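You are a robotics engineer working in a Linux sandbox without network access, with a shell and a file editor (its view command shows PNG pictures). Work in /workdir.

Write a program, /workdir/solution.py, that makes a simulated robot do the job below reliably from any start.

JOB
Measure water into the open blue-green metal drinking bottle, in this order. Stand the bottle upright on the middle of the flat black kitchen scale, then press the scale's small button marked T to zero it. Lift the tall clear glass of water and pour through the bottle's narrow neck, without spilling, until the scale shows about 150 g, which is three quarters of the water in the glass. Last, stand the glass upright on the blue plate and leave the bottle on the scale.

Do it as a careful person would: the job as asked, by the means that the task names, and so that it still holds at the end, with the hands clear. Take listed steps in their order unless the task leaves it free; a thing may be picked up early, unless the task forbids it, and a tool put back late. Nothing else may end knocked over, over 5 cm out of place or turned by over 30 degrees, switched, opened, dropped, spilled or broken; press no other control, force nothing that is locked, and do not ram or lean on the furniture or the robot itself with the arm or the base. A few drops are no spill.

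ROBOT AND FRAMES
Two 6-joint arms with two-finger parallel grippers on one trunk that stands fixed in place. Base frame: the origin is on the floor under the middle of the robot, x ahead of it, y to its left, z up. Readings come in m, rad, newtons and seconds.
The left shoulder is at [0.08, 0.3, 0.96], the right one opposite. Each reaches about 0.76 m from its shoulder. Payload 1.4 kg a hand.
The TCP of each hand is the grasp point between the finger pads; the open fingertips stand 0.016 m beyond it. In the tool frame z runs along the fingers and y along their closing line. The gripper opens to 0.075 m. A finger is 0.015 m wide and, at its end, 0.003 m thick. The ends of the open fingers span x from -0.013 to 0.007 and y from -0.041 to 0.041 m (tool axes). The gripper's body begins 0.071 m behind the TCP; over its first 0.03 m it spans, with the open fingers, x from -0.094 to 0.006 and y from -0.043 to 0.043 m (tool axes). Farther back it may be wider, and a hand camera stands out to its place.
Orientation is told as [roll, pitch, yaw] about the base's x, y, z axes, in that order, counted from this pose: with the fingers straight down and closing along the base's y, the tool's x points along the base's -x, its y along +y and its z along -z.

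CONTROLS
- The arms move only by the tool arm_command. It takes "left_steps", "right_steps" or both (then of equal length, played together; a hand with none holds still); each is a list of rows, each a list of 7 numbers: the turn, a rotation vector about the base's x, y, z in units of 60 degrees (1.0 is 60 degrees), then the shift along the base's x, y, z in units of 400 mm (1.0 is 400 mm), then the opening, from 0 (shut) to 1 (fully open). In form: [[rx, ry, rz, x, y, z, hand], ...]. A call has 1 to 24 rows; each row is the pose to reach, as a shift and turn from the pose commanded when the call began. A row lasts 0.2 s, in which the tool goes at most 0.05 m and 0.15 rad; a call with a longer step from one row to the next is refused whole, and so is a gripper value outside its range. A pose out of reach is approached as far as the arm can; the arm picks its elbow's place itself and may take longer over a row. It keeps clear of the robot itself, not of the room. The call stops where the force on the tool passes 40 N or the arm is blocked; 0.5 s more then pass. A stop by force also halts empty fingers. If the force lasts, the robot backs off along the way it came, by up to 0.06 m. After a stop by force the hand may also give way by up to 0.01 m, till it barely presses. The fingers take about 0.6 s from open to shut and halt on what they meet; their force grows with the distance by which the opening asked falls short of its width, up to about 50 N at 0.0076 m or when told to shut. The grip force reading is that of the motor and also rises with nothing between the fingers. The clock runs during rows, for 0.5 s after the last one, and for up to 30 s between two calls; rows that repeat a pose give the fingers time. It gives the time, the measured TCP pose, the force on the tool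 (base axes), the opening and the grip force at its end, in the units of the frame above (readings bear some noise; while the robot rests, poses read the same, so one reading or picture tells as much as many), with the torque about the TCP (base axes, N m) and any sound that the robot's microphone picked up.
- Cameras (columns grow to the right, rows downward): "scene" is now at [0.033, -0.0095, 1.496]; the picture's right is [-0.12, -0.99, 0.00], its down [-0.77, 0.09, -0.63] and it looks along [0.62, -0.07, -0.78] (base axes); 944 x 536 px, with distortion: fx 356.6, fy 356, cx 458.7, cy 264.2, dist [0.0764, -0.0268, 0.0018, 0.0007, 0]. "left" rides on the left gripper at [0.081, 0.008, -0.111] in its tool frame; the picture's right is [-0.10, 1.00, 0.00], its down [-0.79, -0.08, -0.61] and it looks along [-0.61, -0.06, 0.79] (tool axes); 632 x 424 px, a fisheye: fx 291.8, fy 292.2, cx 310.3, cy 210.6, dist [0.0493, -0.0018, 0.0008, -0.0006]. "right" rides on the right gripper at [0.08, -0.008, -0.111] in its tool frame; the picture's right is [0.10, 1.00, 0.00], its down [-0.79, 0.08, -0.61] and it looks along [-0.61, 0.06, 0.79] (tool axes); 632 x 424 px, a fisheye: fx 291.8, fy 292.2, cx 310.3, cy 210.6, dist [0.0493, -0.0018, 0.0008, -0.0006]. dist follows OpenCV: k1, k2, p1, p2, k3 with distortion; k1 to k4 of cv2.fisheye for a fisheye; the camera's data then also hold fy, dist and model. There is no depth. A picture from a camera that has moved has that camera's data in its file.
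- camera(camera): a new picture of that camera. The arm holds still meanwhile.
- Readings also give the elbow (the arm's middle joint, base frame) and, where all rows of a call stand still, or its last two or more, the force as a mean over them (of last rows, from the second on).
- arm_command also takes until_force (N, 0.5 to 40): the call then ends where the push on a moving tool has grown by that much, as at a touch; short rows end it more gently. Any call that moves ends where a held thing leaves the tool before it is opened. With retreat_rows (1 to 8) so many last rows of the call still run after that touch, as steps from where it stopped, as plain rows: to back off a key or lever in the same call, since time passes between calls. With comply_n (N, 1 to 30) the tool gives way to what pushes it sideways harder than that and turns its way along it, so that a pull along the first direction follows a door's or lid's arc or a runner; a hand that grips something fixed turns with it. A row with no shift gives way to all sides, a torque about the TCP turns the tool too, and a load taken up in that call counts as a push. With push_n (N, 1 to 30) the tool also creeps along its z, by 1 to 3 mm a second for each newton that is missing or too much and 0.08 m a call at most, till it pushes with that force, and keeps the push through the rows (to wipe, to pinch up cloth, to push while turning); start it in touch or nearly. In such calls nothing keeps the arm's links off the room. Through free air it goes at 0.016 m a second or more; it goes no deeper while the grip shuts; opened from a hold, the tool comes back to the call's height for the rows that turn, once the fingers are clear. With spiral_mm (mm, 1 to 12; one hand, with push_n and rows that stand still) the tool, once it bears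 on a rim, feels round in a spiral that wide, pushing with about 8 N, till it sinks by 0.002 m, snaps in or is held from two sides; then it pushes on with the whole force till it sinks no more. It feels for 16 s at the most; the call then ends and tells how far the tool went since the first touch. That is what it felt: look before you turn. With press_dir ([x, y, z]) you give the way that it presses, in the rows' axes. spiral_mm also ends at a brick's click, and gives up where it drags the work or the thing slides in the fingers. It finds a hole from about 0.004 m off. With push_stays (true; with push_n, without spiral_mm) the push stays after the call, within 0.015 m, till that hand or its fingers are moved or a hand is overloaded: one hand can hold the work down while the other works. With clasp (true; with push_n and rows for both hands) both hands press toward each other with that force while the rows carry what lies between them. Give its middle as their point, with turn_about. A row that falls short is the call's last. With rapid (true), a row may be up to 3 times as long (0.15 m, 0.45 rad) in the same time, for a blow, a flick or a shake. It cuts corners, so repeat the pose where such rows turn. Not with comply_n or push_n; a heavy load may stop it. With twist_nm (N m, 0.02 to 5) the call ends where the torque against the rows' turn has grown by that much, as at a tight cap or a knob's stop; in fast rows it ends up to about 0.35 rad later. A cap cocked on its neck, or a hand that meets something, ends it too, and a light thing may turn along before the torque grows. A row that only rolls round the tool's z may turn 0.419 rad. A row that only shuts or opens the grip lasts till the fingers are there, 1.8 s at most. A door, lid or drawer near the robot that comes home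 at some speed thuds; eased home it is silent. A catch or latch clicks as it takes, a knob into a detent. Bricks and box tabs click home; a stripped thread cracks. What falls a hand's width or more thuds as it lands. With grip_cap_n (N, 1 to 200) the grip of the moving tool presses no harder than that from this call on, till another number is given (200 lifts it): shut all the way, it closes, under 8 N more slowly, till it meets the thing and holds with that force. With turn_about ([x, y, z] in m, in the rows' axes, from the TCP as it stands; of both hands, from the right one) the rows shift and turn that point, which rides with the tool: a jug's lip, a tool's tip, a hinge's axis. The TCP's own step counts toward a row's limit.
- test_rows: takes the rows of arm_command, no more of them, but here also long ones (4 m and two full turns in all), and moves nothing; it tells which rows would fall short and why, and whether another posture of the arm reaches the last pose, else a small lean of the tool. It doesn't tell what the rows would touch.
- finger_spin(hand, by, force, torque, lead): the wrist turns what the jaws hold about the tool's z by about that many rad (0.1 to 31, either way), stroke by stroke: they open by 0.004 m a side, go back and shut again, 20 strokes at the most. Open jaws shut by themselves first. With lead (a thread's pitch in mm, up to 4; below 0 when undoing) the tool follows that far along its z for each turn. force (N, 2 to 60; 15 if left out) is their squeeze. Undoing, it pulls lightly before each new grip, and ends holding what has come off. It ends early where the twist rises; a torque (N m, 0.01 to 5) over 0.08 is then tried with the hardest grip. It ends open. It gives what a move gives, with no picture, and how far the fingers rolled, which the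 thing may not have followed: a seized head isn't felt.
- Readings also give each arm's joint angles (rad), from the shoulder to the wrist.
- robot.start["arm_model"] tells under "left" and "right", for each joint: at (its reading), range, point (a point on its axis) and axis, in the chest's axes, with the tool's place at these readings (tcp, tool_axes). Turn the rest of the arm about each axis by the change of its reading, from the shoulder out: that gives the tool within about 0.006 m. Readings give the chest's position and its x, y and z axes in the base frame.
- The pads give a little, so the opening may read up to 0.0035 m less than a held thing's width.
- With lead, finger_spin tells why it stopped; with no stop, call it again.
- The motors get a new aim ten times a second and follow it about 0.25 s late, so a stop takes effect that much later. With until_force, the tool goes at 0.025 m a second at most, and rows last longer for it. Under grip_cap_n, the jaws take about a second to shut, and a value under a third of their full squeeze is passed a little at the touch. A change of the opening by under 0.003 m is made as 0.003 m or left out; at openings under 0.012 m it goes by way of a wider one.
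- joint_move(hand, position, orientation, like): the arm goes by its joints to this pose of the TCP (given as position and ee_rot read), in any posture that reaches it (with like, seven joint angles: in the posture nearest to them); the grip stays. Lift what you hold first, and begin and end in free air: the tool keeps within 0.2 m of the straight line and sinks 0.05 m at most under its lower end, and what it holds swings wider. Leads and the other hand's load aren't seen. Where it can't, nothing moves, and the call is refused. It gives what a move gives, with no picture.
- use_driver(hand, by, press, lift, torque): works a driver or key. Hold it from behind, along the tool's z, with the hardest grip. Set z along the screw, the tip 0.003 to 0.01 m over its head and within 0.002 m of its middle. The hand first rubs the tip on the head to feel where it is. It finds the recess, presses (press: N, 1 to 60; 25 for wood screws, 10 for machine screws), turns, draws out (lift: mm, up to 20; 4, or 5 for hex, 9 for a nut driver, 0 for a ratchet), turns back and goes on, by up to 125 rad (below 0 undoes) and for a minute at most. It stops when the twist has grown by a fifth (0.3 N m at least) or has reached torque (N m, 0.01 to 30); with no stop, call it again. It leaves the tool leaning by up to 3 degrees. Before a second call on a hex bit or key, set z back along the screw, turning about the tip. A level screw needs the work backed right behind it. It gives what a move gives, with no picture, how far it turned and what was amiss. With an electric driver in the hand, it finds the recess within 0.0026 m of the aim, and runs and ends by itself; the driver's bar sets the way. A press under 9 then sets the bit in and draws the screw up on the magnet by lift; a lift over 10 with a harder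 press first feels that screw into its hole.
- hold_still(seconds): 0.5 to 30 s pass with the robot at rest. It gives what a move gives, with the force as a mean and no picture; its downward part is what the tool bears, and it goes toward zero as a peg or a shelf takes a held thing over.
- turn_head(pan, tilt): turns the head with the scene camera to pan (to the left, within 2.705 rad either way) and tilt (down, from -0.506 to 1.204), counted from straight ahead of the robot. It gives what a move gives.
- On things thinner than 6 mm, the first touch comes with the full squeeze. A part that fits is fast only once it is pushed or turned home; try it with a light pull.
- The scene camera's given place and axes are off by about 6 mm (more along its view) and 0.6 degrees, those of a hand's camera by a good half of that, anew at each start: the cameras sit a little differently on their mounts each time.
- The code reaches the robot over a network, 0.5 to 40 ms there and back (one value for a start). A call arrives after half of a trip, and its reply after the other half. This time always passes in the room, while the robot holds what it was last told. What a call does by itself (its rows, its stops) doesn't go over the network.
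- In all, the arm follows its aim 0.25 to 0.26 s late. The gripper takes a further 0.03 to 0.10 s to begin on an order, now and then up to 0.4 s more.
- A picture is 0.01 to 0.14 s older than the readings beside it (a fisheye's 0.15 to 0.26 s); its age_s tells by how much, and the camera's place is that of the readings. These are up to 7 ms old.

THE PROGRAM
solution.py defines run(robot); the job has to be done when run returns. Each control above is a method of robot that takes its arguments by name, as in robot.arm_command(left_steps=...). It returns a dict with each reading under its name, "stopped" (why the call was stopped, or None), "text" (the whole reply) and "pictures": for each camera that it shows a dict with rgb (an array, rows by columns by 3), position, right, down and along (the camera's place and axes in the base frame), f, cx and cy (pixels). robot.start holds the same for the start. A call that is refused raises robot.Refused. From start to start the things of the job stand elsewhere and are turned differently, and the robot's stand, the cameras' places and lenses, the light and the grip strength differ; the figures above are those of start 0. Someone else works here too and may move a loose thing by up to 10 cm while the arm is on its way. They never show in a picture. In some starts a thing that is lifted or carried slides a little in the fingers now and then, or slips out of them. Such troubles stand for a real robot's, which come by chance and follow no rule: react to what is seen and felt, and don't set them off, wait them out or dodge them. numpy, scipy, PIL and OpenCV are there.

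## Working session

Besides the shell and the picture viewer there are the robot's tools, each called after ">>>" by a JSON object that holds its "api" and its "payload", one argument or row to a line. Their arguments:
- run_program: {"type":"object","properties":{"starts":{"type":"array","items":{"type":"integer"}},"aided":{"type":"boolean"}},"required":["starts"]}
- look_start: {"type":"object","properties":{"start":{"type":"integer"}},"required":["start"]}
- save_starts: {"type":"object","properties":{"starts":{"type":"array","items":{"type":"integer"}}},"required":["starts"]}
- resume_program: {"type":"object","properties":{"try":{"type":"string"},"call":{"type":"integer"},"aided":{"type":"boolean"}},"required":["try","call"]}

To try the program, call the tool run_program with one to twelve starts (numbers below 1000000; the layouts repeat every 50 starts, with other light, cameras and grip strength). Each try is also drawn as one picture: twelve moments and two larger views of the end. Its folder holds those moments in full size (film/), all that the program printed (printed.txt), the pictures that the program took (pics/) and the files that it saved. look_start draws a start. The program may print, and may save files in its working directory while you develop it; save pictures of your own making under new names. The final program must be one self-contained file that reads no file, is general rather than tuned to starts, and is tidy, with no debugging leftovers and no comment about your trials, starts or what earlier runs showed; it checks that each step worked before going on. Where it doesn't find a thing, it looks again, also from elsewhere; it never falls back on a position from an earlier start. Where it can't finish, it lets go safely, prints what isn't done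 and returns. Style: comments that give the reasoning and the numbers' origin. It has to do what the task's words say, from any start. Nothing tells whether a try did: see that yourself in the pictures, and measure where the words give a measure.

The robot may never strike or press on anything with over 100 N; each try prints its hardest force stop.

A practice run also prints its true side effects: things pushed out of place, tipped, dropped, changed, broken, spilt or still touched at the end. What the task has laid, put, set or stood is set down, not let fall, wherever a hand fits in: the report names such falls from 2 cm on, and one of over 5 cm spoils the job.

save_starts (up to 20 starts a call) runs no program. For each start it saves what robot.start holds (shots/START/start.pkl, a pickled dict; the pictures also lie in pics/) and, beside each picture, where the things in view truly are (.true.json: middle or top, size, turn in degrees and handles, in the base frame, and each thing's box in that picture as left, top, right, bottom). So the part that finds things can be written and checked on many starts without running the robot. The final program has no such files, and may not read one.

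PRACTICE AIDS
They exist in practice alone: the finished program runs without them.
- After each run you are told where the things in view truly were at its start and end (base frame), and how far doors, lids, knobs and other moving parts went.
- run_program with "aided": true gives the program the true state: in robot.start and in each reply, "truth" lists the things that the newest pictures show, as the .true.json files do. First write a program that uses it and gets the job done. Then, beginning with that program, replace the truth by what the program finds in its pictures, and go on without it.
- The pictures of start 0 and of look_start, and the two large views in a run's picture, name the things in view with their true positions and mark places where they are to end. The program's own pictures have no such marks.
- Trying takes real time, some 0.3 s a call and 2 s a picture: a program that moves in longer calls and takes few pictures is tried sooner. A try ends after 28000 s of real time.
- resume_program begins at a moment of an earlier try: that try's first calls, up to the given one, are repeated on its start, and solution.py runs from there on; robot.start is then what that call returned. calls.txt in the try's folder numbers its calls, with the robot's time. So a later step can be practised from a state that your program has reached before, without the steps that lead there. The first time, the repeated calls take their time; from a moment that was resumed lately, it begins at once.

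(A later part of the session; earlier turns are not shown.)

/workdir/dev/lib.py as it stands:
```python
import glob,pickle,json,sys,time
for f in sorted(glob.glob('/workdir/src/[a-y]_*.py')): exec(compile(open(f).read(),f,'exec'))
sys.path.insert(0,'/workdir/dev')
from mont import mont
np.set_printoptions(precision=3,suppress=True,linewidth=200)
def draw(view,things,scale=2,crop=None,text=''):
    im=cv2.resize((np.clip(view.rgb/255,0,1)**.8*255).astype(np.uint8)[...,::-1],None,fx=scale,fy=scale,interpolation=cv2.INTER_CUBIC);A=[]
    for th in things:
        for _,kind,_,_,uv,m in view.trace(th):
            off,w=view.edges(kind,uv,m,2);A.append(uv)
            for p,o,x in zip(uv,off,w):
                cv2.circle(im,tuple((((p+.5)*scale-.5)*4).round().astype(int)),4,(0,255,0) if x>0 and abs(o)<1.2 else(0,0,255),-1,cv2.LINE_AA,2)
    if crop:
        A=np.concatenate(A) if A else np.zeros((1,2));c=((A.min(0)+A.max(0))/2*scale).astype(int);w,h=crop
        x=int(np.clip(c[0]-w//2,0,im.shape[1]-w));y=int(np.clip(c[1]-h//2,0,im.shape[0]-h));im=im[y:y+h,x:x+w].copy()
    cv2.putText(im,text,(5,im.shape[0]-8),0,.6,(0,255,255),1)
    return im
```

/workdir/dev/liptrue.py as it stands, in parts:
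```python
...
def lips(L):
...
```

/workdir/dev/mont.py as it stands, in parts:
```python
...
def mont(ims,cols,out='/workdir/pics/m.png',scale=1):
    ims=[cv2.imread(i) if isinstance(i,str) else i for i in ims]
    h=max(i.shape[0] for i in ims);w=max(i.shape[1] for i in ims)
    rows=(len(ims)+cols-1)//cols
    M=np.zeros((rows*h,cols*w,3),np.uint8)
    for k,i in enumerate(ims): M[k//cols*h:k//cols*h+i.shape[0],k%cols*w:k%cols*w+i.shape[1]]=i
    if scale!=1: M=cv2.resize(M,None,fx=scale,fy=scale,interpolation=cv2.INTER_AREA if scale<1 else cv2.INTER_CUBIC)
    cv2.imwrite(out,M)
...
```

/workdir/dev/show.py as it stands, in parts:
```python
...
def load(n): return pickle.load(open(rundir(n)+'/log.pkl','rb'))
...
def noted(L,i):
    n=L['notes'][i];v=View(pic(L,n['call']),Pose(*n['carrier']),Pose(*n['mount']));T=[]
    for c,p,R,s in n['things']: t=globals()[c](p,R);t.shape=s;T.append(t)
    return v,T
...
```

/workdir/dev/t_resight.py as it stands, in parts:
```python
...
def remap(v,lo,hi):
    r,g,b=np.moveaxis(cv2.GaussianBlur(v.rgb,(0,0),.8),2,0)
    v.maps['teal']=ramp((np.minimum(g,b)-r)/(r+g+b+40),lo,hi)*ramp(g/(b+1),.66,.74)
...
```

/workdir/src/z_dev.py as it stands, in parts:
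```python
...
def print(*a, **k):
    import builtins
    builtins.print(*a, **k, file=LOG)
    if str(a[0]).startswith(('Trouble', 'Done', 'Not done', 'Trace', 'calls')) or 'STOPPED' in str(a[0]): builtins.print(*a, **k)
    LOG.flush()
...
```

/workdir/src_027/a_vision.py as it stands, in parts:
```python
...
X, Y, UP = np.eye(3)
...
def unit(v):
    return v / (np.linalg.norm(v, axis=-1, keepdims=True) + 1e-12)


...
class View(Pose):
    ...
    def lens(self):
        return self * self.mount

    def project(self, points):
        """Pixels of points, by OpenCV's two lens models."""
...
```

```bash
cd /workdir && cat dev/show.py; cat dev/lip.py; ls runs/028_start80 | head -20; python3 - <<'E'
import sys;sys.path.insert(0,'/workdir/dev')
from liptrue import *
L=load('28s80')
for o in lips(L): print(o[0],round(o[1],1),o[2],o[3],o[4])
E
```

```text
import sys;sys.path.insert(0,'/workdir/dev')
from lib import *
import os
def rundir(n):
    n=str(n).split('s');return glob.glob(f'/workdir/runs/{int(n[0]):03d}_start'+(n[1] if n[1:] else '*'))[0]
def load(n): return pickle.load(open(rundir(n)+'/log.pkl','rb'))
def pic(L,k):
    p=L['calls'][k][2]['pictures'][L['calls'][k][1]['camera']];return {**p,'rgb':cv2.imdecode(p['rgb'],1)}
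def noted(L,i):
    n=L['notes'][i];v=View(pic(L,n['call']),Pose(*n['carrier']),Pose(*n['mount']));T=[]
    for c,p,R,s in n['things']: t=globals()[c](p,R);t.shape=s;T.append(t)
    return v,T
if __name__=='__main__':
    cols,scale=int(sys.argv[1]),float(sys.argv[2]);o=[];cache={}
    for a in sys.argv[3:]:   # run:note[r]
        r,i=a.split(':');L=cache.setdefault(r,None) or load(r);cache[r]=L;raw=i.endswith('r');i=int(i.rstrip('r'))
        v,T=noted(L,i);tx=f"{a} {L['notes'][i]['tag']}"
        if v.fisheye: o.append(draw(v,[] if raw else T,1,None,tx))
        else:
            im=draw(v,[] if raw else T,2);c=(v.project(np.mean([t.p for t in T],0)+[0,0,.06])*2).astype(int)
            x=int(np.clip(c[0]-316,0,im.shape[1]-632));y=int(np.clip(c[1]-212,0,im.shape[0]-424));im=im[y:y+424,x:x+632].copy();cv2.putText(im,tx,(5,415),0,.6,(0,255,255),1);o.append(im)
    mont(o,cols,scale=scale)
import sys;sys.path.insert(0,'/workdir/dev')
from show import *
def watchpose(L,i):
    """left view refitted on the bottle"""
    v,T=noted(L,i);b=[n for n in L['notes'][:i] if n['tag']=='sight' and n['things'][0][0]=='Bottle'][-1]['things'][0];B=Bottle(b[1],b[2]);return v,T[0],B
def lipview(L,i,W=310,H=330,mm=.3,tag=''):
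    v,S,B=watchpose(L,i);c=B.point(.195*UP);d=unit((c-v.lens.p)*[1,1,0]);r=np.cross(d,UP)
    gx,gy=np.meshgrid((np.arange(W)-W*.4)*mm/1000,(H*.62-np.arange(H))*mm/1000)
    im=cv2.remap(v.rgb,v.project(c+gx[...,None]*r+gy[...,None]*UP).astype(np.float32),None,cv2.INTER_CUBIC)
    im=(np.clip(im/255,0,1)**.7*255).astype(np.uint8)[...,::-1].copy()
    for x in(-22.3,0,22.3): cv2.drawMarker(im,(int(W*.4+x/mm),int(H*.62)),(0,0,255),0,6)
    cv2.putText(im,f"{tag} c{L['notes'][i]['call']}",(5,20),0,.6,(0,0,255),1);return im
if __name__=='__main__':
    o=[]
    for a in sys.argv[2:]:
        run,cs=a.split(':');L=load(run);W=[i for i,n in enumerate(L['notes']) if n['tag']=='weigh']
        o+=[lipview(L,W[int(c)],tag=run) for c in cs.split(',')]
    mont(o,int(sys.argv[1]))
calls.txt
film
film.png
log.pkl
notes.txt
pics
printed.txt
solution.py
101 1.0 1 [239.7 -12.2 -35. ] [239.9 -11.2 -37. ]
108 0.1 1 [-124.6  -84.9  -32.1] [-125.5  -89.8  -34.5]
111 0.2 1 [-142.1   -7.2  -31.7] [-146.3  -10.4  -35.6]
117 1.1 1 [-142.9   69.9   39.8] [-145.4   69.6   34.9]
123 14.0 13 [-88.6 -88.4  39.3] [-89.5 -91.2  39.8]
127 24.7 24 [-80.2 -94.7  39.9] [-79.3 -97.9  39.7]
133 38.4 38 [-46.2 -54.9  42.5] [-46.5 -57.   41. ]
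136 45.2 45 [-28.5 -39.1  39.4] [-28.7 -42.   37.4]
141 56.6 56 [ -0.  -13.   13.3] [ -0.1 -11.6  35.9]
144 56.8 56 [-2.3 -7.  37.2] [-5.  -7.9 33.6]
146 56.8 56 [-0.6 -9.2 40.9] [-5.5 -6.5 37.6]
148 56.9 56 [ -5.1 -10.4  48.4] [-8.  -8.1 39.5]
150 56.9 56 [-2.2 -8.  45. ] [-3.9 -7.1 42.5]
153 56.8 56 [  2.2 -10.4  28.3] [ 1.9 -9.6 25.6]
156 56.8 56 [  8.1 -10.3  14.5] [ 5.2 -9.8 29.7]
159 57.0 57 [  2.  -10.4  28.8] [  1.4 -10.7  28.4]
162 56.9 57 [  3.3 -10.2  34.7] [ -4.4 -10.7  61.5]
164 57.3 57 [-16.2  -7.2  71.8] [-19.9  -9.7  44.9]
167 57.1 57 [ -1.1 -10.7  42. ] [ -2.7 -12.3  39.2]
169 56.3 56 [ 0.  -9.7 37.3] [ -2.1 -11.7  35.4]
172 59.7 59 [-3.2 -9.4 43. ] [-3.5 -9.4 39.6]
175 63.0 62 [-2.3 -9.2 39.4] [ -1.6 -10.9  39. ]
178 65.0 64 [  1.1 -10.3  30.9] [  1.2 -11.   31.1]
182 67.0 66 [ 0.3 -7.7 33.1] [  0.5 -10.1  34.2]
185 69.0 68 [-1.4 -9.6 34.4] [ -0.  -11.   34.5]
189 71.4 71 [-2.4 -8.2 35.3] [ -1.7 -11.4  37.1]
192 73.3 72 [-0.7 -9.1 27.6] [  0.2 -12.7  29.3]
195 74.5 74 [-0.  -8.8 26.4] [  0.2 -12.4  28.7]
198 77.3 76 [ 1.2 -9.  23. ] [  1.  -12.9  24.7]
202 78.8 78 [ 1.4 -7.2 24.7] [  2.4 -10.   26.7]
208 80.7 80 [-0.  -8.3 28.6] [  0.2 -10.3  30. ]
213 83.1 82 [-0.2 -8.6 29.8] [ 0.9 -8.9 31.8]
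222 70.3 70 [ 1.7 -7.9 23.4] [ 2.8 -8.3 25.6]
230 43.9 43 [-47.6 -52.6  33.2] [-43.4 -53.   36.1]
235 29.4 28 [-64.2 -82.8  33.4] [-59.5 -82.2  37.6]
243 3.4 2 [ -61.3 -102.4   41.1] [ -58.4 -100.8   45.5]
245 1.4 2 [-141.6   79.5   39.7] [-139.5   76.4   44.7]
253 0.1 2 [163.  128.5  -4.4] [161.5 129.6   1.5]
256 0.7 2 [212.   38.9 -29.3] [211.4  38.5 -17.9]
260 0.2 2 [-184.7  132.5  -44.9] [-185.   136.3  -41.6]
262 2.1 2 [202.6  94.4 -60. ] [203.4  92.6 -48.7]
264 0.4 2 [191.5 -58.4 -48.4] [190.5 -61.9 -48.7]
266 1.5 2 [206.2  82.3 -49.1] [206.2  81.1 -37.4]
268 0.1 2 [202.3 -30.8 -45.1] [202.  -35.2 -42.6]
270 1.4 2 [202.6  92.3 -50.4] [203.6  89.6 -47.3]
```

```bash
cd /workdir && cat dev/st.py; python3 dev/st.py 28s80 137 216; cat runs/028_start80/printed.txt | tail -20
```

```text
import sys;sys.path.insert(0,'/workdir/dev')
from show import *
def r0(x): return '['+' '.join(str(int(round(v))) for v in x)+']'
def rp(r,s): return Pose(r[s+'_position'],Rotation.from_euler('xyz',r[s+'_ee_rot']).as_matrix()@FLIP)
def steps(L,a=0,b=9999,name='tall glass',only=None):
    C=L['calls'];S=L['steps']
    for i,(k,side,w,ask,before,goal,lead) in enumerate(S):
        if not a<=k<b or k>=len(C): continue
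        e=k
        while e+1<min(len(C),S[i+1][0] if i+1<len(S) else 1e9) and C[e+1][0] in('joint_move','arm_command'): e+=1
        r=C[e][2];now=rp(r,side);got=now.beyond(Pose(*before));lag=Pose(*goal).beyond(now);T=[t for t in r.get('truth',[]) if t['name']==name]
        print(k,side[0],f'w{w:.1f}',f'h{e-k+1}' if C[k][0]=='joint_move' else f"n{len(C[k][1][side+'_steps'])}",'ask',r0(ask[:3]*1000),r0(ask[3:]/DEG),'err',r0((got-ask)[:3]*1000),r0((got-ask)[3:]/DEG),'unf',r0((lag-lead)[:3]*1000),f"q3 {r[side+'_joint angles'][3]:.2f}",(r0(np.array(T[0]['centre'])*1000)+f"t{T[0].get('tilt')}") if T else '','STOP' if r['stopped'] else '','OOR' if 'out of reach' in r['text'] else '',r.get('heard',''))
if __name__=='__main__': steps(load(sys.argv[1]),int(sys.argv[2]),int(sys.argv[3]),*sys.argv[4:])
138 r w4.3 h3 ask [8 40 11] [-10 -6 1] err [2 1 -22] [-1 3 0] unf [-8 -3 10] q3 0.49 [731 -33 1146]t56   
142 r w4.3 h2 ask [0 4 25] [1 -2 0] err [-5 -3 -3] [0 0 0] unf [-11 -5 11] q3 0.50 [726 -32 1141]t56   
145 r w4.3 h1 ask [4 -1 1] [0 0 1] err [-2 -1 3] [0 0 0] unf [-7 -7 10] q3 0.45 [726 -30 1145]t56   
147 r w4.3 h1 ask [1 0 -3] [0 0 1] err [-4 -4 10] [0 -1 0] unf [-4 -4 0] q3 0.53 [725 -32 1143]t56   
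149 r w4.3 h1 ask [4 3 -10] [0 1 0] err [-3 -1 6] [0 0 0] unf [2 0 -13] q3 0.52 [726 -31 1150]t56   
151 r w4.3 h2 ask [4 0 -7] [0 -1 1] err [1 0 -10] [0 1 0] unf [4 0 -17] q3 0.59 [732 -30 1133]t56   
155 r w4.3 h1 ask [1 0 12] [0 -1 0] err [5 2 -24] [-1 3 0] unf [-4 -3 5] q3 0.47 [735 -29 1138]t56   
157 r w4.3 h2 ask [-5 -3 24] [1 -3 0] err [2 1 -9] [0 0 0] unf [-10 -6 13] q3 0.55 [734 -30 1136]t57   
160 r w4.3 h2 ask [-2 -1 9] [0 0 0] err [2 1 -3] [-1 1 0] unf [-14 -8 27] q3 0.41 [730 -33 1166]t57   
163 r w4.3 h1 ask [-2 -1 3] [1 -1 0] err [-12 -6 34] [2 -3 0] unf [-5 -3 -8] q3 0.60 [718 -40 1150]t57   
165 r w4.3 h2 ask [12 6 -34] [-2 3 0] err [-1 -2 4] [0 0 0] unf [2 0 -11] q3 0.48 [731 -34 1152]t57   
168 r w4.3 h1 ask [1 2 -4] [0 0 0] err [0 0 -1] [0 1 0] unf [-6 -3 7] q3 0.50 [731 -33 1142]t56   
171 r w4.3 h1 ask [1 1 4] [-2 -3 0] err [-2 -1 6] [1 0 0] unf [-6 -1 2] q3 0.55 [730 -32 1151]t59   
174 r w4.3 h1 ask [2 2 -5] [-3 -1 0] err [-2 -1 4] [0 0 0] unf [-1 2 -14] q3 0.58 [732 -33 1155]t62   
177 r w4.3 h1 ask [2 2 -3] [-2 -1 0] err [1 -1 -3] [0 0 0] unf [-1 3 -12] q3 0.58 [734 -32 1150]t64   
180 r w4.3 h2 ask [-1 1 4] [-1 -2 0] err [0 2 0] [0 0 0] unf [-10 -3 11] q3 0.59 [734 -31 1156]t66   
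184 r w4.2 h1 ask [0 -1 1] [-2 -1 0] err [0 -1 2] [0 0 0] unf [-9 -2 8] q3 0.61 [734 -32 1159]t68   
187 r w4.1 h2 ask [0 2 -1] [-2 -1 0] err [-2 -1 4] [0 -1 0] unf [-1 3 -17] q3 0.63 [733 -34 1165]t71   
191 r w3.9 h1 ask [2 1 -3] [-2 0 0] err [0 0 -2] [0 0 0] unf [0 4 -15] q3 0.62 [735 -33 1160]t72   
194 r w3.8 h1 ask [0 1 3] [-1 -1 0] err [0 -1 -4] [0 1 0] unf [-1 3 -11] q3 0.62 [734 -33 1161]t74   
197 r w3.6 h1 ask [-1 1 4] [-2 -2 0] err [1 0 -5] [-1 0 0] unf [0 5 -15] q3 0.63 [734 -33 1161]t76   
200 r w3.5 h2 ask [-1 1 6] [-1 -1 1] err [0 1 -3] [0 1 0] unf [-7 -2 10] q3 0.63 [734 -29 1165]t78   
207 r w3.1 h1 ask [-1 -1 4] [-1 -2 0] err [0 0 2] [0 0 0] unf [-6 -2 8] q3 0.66 [732 -30 1171]t80   
212 r w3.0 h1 ask [0 1 -1] [-2 -1 0] err [0 -1 4] [0 0 0] unf [-5 -1 5] q3 0.67 [731 -28 1176]t82   
Done: the scale shows 152 g.
calls 294 wall 1740 began 17:18:25 ended 17:48:06
```

```bash
cd /workdir && python3 dev/lip.py 5 28s80:1,2,3,4,5,6,7,8,9,10,11,14,15,17,18
```

```text
(no output)
```

View /workdir/pics/m.png

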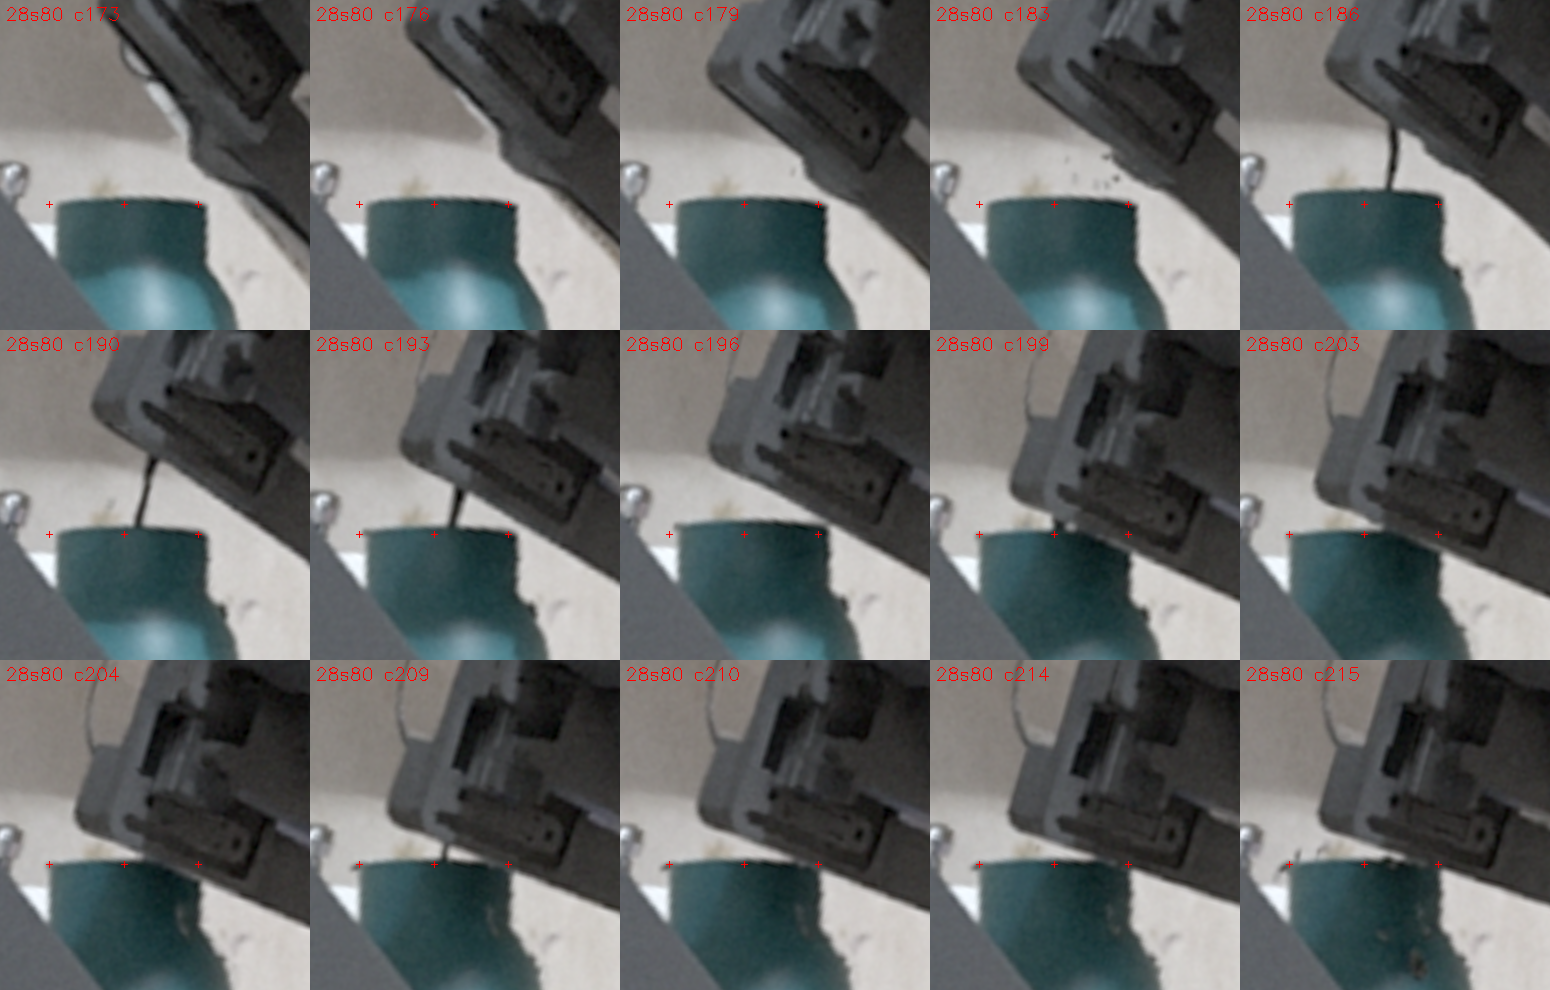

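```bash
cd /workdir && python3 dev/show.py 3 0.85 28s80:21r 28s80:55r 28s80:59r 28s80:61r 28s80:63r 28s80:69r 28s80:76r 28s80:85r 28s80:91r; python3 - <<'E'
import sys;sys.path.insert(0,'/workdir/dev')
from liptrue import *
L=load('28s80')
for t in L['calls'][173][2]['truth']: print(t)
print(L['calls'][163][2]['text'])
E
```

```text
{'name': 'drinking bottle', 'centre': [0.682, 0.044, 1.025], 'size': [0.068, 0.067, 0.195], 'yaw': -136.0, 'tilt': 0, 'foot_top_z': [0.928, 1.123]}
{'name': 'kitchen scale tare button', 'centre': [0.594, -0.005, 0.929], 'handles': [[0.594, -0.005, 0.931]], 'moves': 'slides', 'axis': [0.0, 0.0, -1.0], 'now': -0.0, 'shut_open': [0.0, 0.002]}
{'name': 'tall glass', 'centre': [0.73, -0.032, 1.152], 'size': [0.064, 0.062, 0.15], 'yaw': 39.0, 'tilt': 59, 'foot_top_z': [1.084, 1.219]}
{'name': 'side plate', 'centre': [0.805, -0.14, 0.92], 'size': [0.2, 0.197, 0.02], 'yaw': -90.0, 'tilt': 0, 'foot_top_z': [0.91, 0.93]}
{'name': 'kitchen scale', 'centre': [0.68, 0.05, 0.919], 'size': [0.17, 0.22, 0.018], 'yaw': -90.0, 'tilt': 0, 'foot_top_z': [0.91, 0.928]}
{'name': 'dishwasher start button', 'centre': [0.477, -0.052, 0.771], 'handles': [[0.475, -0.052, 0.771]], 'moves': 'slides', 'axis': [1.0, 0.0, 0.0], 'now': -0.0, 'shut_open': [0.0, 0.002]}
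{'name': 'dishwasher program dial', 'centre': [0.468, 0.228, 0.777], 'handles': [[0.465, 0.228, 0.777]], 'moves': 'turns', 'axis': [1.0, 0.0, 0.0], 'pivot': [0.479, 0.228, 0.777], 'now': 0.0, 'shut_open': [0.0, 240.0]}
{'name': 'wall cupboard light button', 'centre': [0.939, 0.09, 1.406], 'handles': [[0.939, 0.09, 1.404]], 'moves': 'slides', 'axis': [0.0, 0.0, 1.0], 'now': -0.0, 'shut_open': [0.0, 0.002]}
{'name': 'steel scourer', 'centre': [0.68, -0.3, 0.926], 'corners': [[0.709, -0.283, 0.923], [0.659, -0.272, 0.928], [0.654, -0.321, 0.928], [0.701, -0.33, 0.928]], 'top_z': 0.943}
{'name': 'measuring jug', 'centre': [0.975, -0.21, 0.982], 'size': [0.173, 0.12, 0.145], 'yaw': -90.0, 'tilt': 0, 'foot_top_z': [0.91, 1.055], 'handles': [[0.975, -0.29, 0.99]]}
{'name': 'teaspoon', 'centre': [0.8, -0.27, 0.917], 'size': [0.14, 0.029, 0.014], 'yaw': -5.0, 'tilt': 0, 'foot_top_z': [0.91, 0.924], 'handles': [[0.781, -0.268, 0.917]]}
{'name': 'dishwasher power button', 'centre': [0.477, 0.288, 0.771], 'handles': [[0.475, 0.288, 0.771]], 'moves': 'slides', 'axis': [1.0, 0.0, 0.0], 'now': -0.0, 'shut_open': [0.0, 0.002]}
{'name': 'carrot top', 'centre': [0.986, 0.108, 0.931], 'size': [0.029, 0.028, 0.03], 'yaw': 0.0, 'tilt': 0, 'foot_top_z': [0.916, 0.946]}
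{'name': 'radish top', 'centre': [0.963, 0.151, 0.923], 'size': [0.033, 0.025, 0.013], 'yaw': -119.0, 'tilt': 0, 'foot_top_z': [0.916, 0.929]}
{'name': 'side plate', 'centre': [0.835, 0.31, 0.92], 'size': [0.2, 0.197, 0.02], 'yaw': -90.0, 'tilt': 0, 'foot_top_z': [0.91, 0.93]}
{'name': 'knob', 'centre': [1.105, 0.035, 1.185], 'size': [0.031, 0.033, 0.025], 'yaw': -90.0, 'tilt': 0, 'foot_top_z': [1.172, 1.197]}
clock: 162.4
left_position: [0.5652, 0.0696, 1.0671]
left_ee_rot: [-1.25, 0.04, 0.646]
left_contact_force: [-1.3, -0.2, 0.8]
left_moment: [0.03, 0.01, 0.02]
left_opening: 0.0
left_grip_force: 39.8
left_joint angles: [0.171, 0.464, 0.0, 1.534, 0.005, 0.852, 1.318]
left_elbow: [0.196, 0.2771, 1.1959]
right_position: [0.7157, -0.014, 1.1877]
right_ee_rot: [-1.777, -0.618, 2.0]
right_contact_force: [-5.9, -3.0, -7.5]
right_moment: [0.18, 0.13, 0.04]
right_opening: 0.062
right_grip_force: 51.9
right_joint angles: [0.506, 0.962, 0.0, 0.602, -0.162, 1.765, -0.976]
right_elbow: [0.2671, -0.1849, 1.1112]
chest position: [0.0, -0.0001, 0.96]
chest axes: [[1.0, 0.0, -0.0001], [0.0, 1.0, 0.0], [0.0001, 0.0, 1.0]]
head pan, tilt: [0.0, 0.799]
```

View /workdir/pics/m.png

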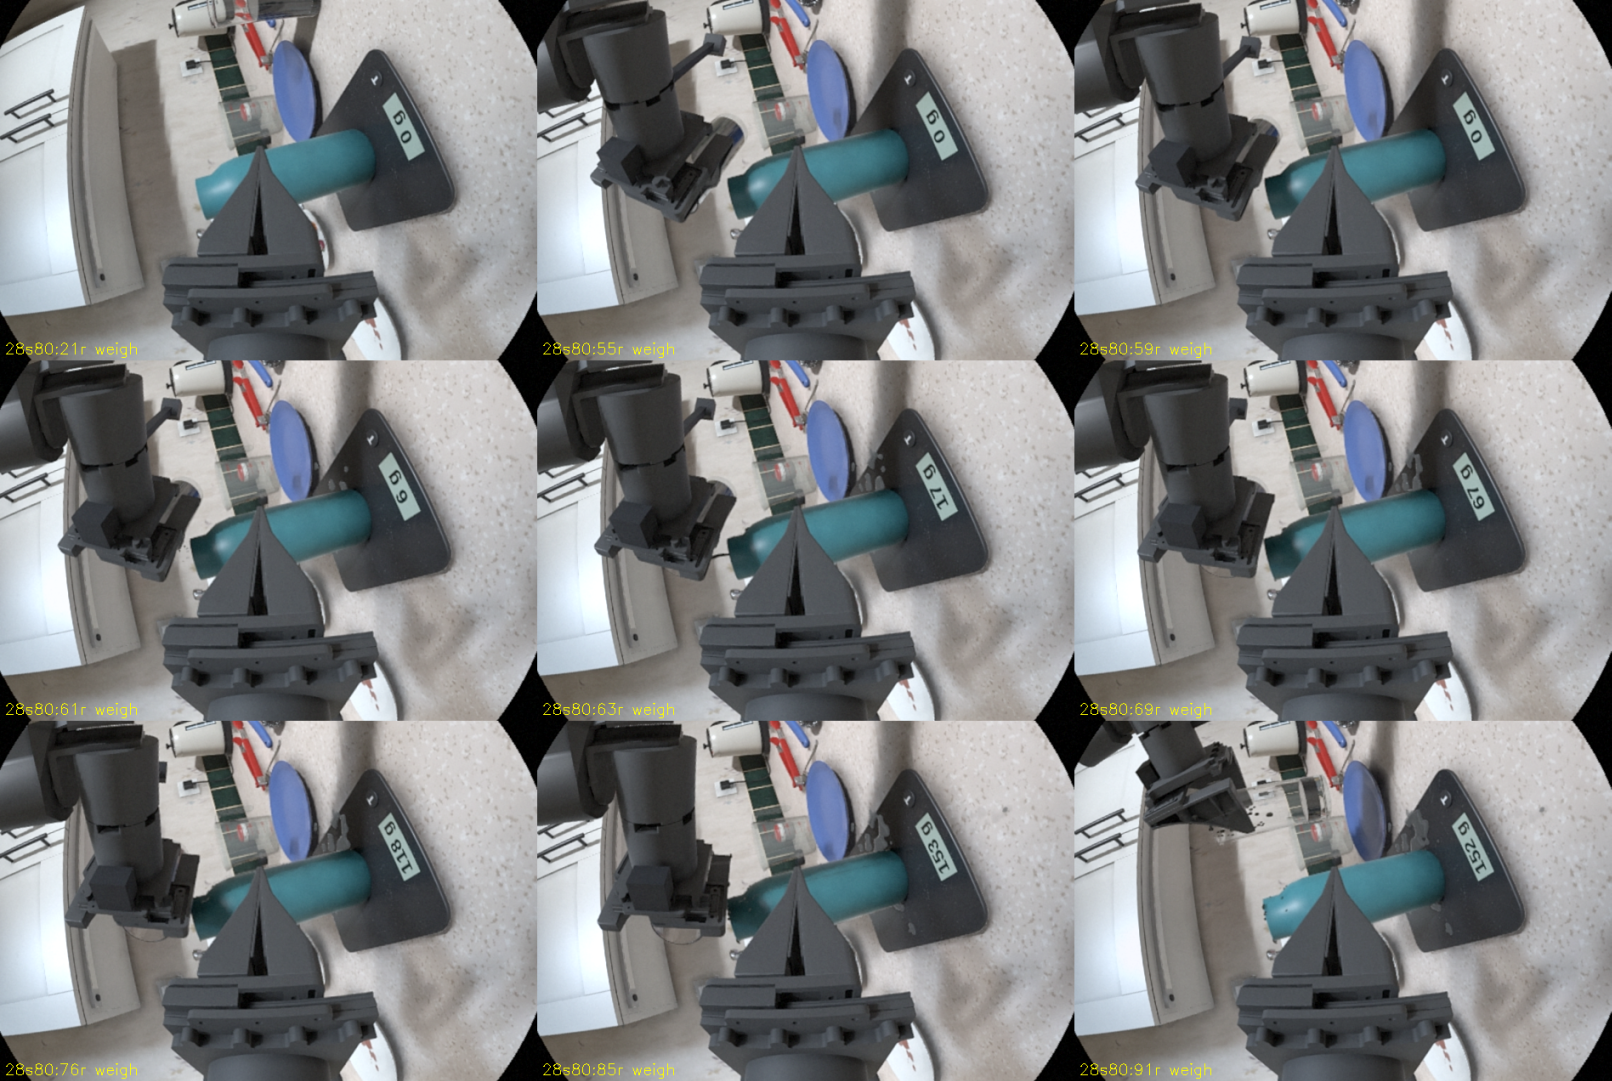

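```bash
cd /workdir && ls runs | grep -E '^02[2-8]' | tr '\n' ' '; cat > dev/wet.py <<'E'
import sys;sys.path.insert(0,'/workdir/dev')
from liptrue import *
def deck(L,i,W=260,H=170):
    v,T=noted(L,i);b=[m for m in L['notes'][:i] if m['tag']=='sight' and m['things'][0][0]=='Bottle'][-1]['things'][0]
    c=b[1];d=unit((c-v.lens.p)*[1,1,0]);r=np.cross(d,UP)
    # upright virtual camera toward the bottle's foot
    z=unit(c-v.lens.p);x=r;y=np.cross(z,x);f=330
    gx,gy=np.meshgrid(np.arange(W)-W/2,np.arange(H)-H*.5)
    P=v.lens.p+z+gx[...,None]*x/f+gy[...,None]*y/f
    im=cv2.remap(v.rgb,v.project(P).astype(np.float32),None,cv2.INTER_CUBIC)
    return (np.clip(im/255,0,1)**.6*255).astype(np.uint8)[...,::-1].copy()
o=[]
for run in sys.argv[2:]:
    try:
        L=load(run);W=[i for i,n in enumerate(L['notes']) if n['tag']=='weigh'];O=lips(L);top=np.argmax([x[1] for x in O])
        P=np.array([x[4] for x in O[:top+1] if x[1]>65.5])
        im=deck(L,W[-1])
    except Exception as e: print(run,'skip',e);continue
    cv2.putText(im,f"{run} l{P[:,1].min():.0f}..{P[:,1].max():.0f} a{P[:,0].mean():.0f} h{P[:,2].max():.0f}",(2,165),0,.5,(0,0,255),1);o.append(im)
    print(run,'ahead',P[:,0].min().round(),P[:,0].max().round(),'left',P[:,1].round(),'up',P[:,2].max().round(),P[:,2].min().round())
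mont(o,int(sys.argv[1]))
E
python3 dev/wet.py 6 $(ls runs | grep -E '^02[6-8]' | sed 's/^0//; s/_start/s/')
```

```text
022_start0 023_start0 023_start32 023_start4 023_start8 024_start1 024_start10 024_start11 024_start2 024_start3 024_start5 024_start7 024_start9 025_start17 025_start20 025_start21 025_start25 025_start28 025_start33 025_start6 025_start7 026_start12 026_start13 026_start14 026_start15 026_start16 026_start18 026_start19 026_start22 026_start23 026_start26 026_start30 026_start37 027_start24 027_start27 027_start29 027_start30 027_start31 027_start34 027_start35 027_start36 027_start37 027_start38 027_start39 027_start7 028_start52 028_start54 028_start56 028_start58 028_start61 028_start70 028_start76 028_start80 028_start82 028_start83 028_start85 028_start89 26s12 ahead -0.0 2.0 left [-5. -5. -5. -6. -4. -6. -5. -5. -5.] up 25.0 19.0
26s13 ahead 1.0 4.0 left [-6. -4. -5. -5. -4. -5. -5. -5.] up 24.0 20.0
26s14 ahead -3.0 0.0 left [-7. -7. -7. -7. -7. -6. -8. -7.] up 24.0 17.0
26s15 ahead -0.0 2.0 left [-4. -4. -3. -4. -4. -3. -3. -2.] up 25.0 19.0
26s16 ahead -1.0 3.0 left [-3. -2. -2. -0. -1. -2. -2.] up 25.0 20.0
26s18 ahead -0.0 3.0 left [-4. -4. -4. -4. -5. -3. -5. -4. -4.] up 25.0 18.0
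26s19 ahead 1.0 3.0 left [-6. -5. -7. -6. -6. -5. -5. -6.] up 23.0 18.0
26s22 ahead -2.0 -1.0 left [-6. -5. -4. -5. -5. -5. -4. -5.] up 26.0 14.0
26s23 ahead -2.0 -1.0 left [-6. -6. -5. -5. -5. -6. -5. -5.] up 26.0 21.0
26s26 ahead -4.0 -2.0 left [-13. -13. -12. -12. -11. -11. -12. -12. -12.] up 40.0 31.0Traceback (most recent call last):
  File "/workdir/dev/wet.py", line 19, in <module>
    cv2.putText(im,f"{run} l{P[:,1].min():.0f}..{P[:,1].max():.0f} a{P[:,0].mean():.0f} h{P[:,2].max():.0f}",(2,165),0,.5,(0,0,255),1);o.append(im)
                             ~^^^^^
IndexError: too many indices for array: array is 1-dimensional, but 2 were indexed
```

View /workdir/pics/m.png

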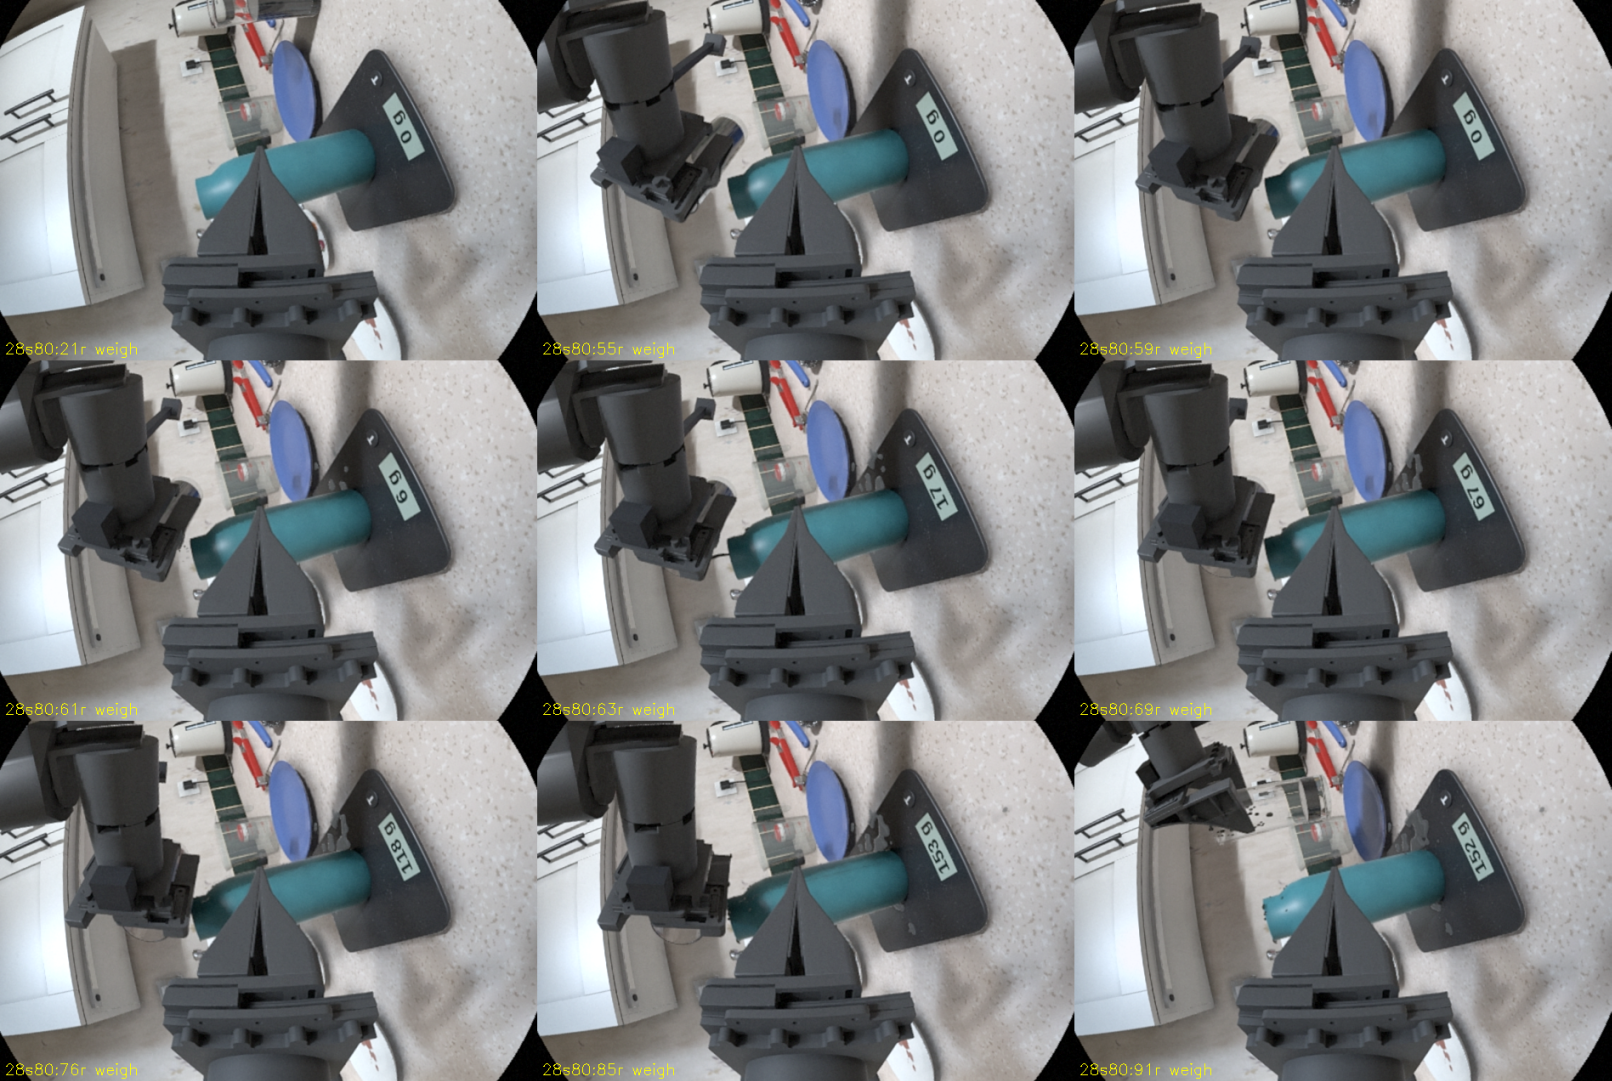

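```bash
cd /workdir && sed -i 's/        im=deck(L,W\[-1\])/        im=deck(L,W[-1]);P[:,1]/' dev/wet.py && python3 dev/wet.py 6 $(ls runs | grep -E '^02[6-8]' | sed 's/^0//; s/_start/s/') | tail -27
```

```text
26s26 ahead -4.0 -2.0 left [-13. -13. -12. -12. -11. -11. -12. -12. -12.] up 40.0 31.0
26s30 skip too many indices for array: array is 1-dimensional, but 2 were indexed
26s37 skip too many indices for array: array is 1-dimensional, but 2 were indexed
27s24 ahead -0.0 2.0 left [-5. -5. -4. -4. -5. -7. -6. -6. -6.] up 27.0 20.0
27s27 ahead -1.0 3.0 left [-6. -6. -7. -6. -6. -6. -6. -5.] up 29.0 20.0
27s29 ahead -4.0 -1.0 left [-5. -6. -6. -4. -5. -5. -5. -5.] up 24.0 17.0
27s30 ahead -6.0 -3.0 left [-14. -15. -16. -16. -15. -15. -15. -14. -15.] up 37.0 26.0
27s31 ahead 0.0 2.0 left [-4. -2. -3. -3. -2. -1. -2. -2. -3.  1.] up 25.0 19.0
27s34 ahead -2.0 1.0 left [-7. -5. -6. -5. -6. -5. -5. -5.] up 29.0 20.0
27s35 ahead -2.0 -1.0 left [-7. -5. -5. -5. -4. -7. -7. -7.] up 26.0 19.0
27s36 ahead -2.0 -1.0 left [-7. -5. -5. -6. -5. -5. -4. -5.] up 23.0 18.0
27s37 ahead -4.0 0.0 left [-10. -10. -12. -12. -12. -12. -12. -11. -11.] up 36.0 25.0
27s38 ahead -3.0 1.0 left [-5. -5. -3. -3. -2. -3. -3. -3.] up 24.0 19.0
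27s39 ahead -1.0 -0.0 left [-4. -3. -3. -4. -4. -3. -3. -3.] up 25.0 19.0
27s7 ahead -1.0 0.0 left [-10. -10. -10. -10. -10.  -9. -10. -10.  -9.] up 33.0 22.0
28s52 ahead -1.0 1.0 left [-7. -7. -7. -7. -7. -6. -7. -7. -6.] up 23.0 17.0
28s54 ahead -0.0 2.0 left [-8. -7. -8. -7. -4. -5. -6. -4.] up 24.0 21.0
28s56 ahead -0.0 2.0 left [-7. -7. -7. -6. -7. -7. -5. -6. -6.] up 23.0 16.0
28s58 ahead 2.0 4.0 left [-6. -7. -7. -6. -5. -6. -5. -6.] up 27.0 21.0
28s61 ahead -2.0 0.0 left [-7. -7. -7. -6. -7. -7. -7. -7. -6.] up 23.0 16.0
28s70 ahead -5.0 1.0 left [ -7.  -7.  -7. -10.  -9.  -7.  -6.  -4.  -2.] up 38.0 27.0
28s76 ahead -6.0 -3.0 left [-11.  -8.  -9.  -7.  -7.  -8.  -9.  -8.  -8.] up 34.0 24.0
28s80 ahead -2.0 2.0 left [-10. -11. -11. -13. -12. -13. -10. -10.  -9.] up 37.0 25.0
28s82 ahead -3.0 1.0 left [-5. -7. -7. -5. -6. -7. -6. -7.] up 37.0 18.0
28s83 ahead -4.0 -0.0 left [-3. -3. -3. -4. -4. -4. -5. -5.] up 25.0 19.0
28s85 ahead -3.0 -0.0 left [-6. -6. -5. -5. -5. -6. -5. -6.] up 23.0 17.0
28s89 ahead -5.0 -1.0 left [-7. -6. -6. -6. -6. -3. -4. -3.] up 24.0 18.0
```

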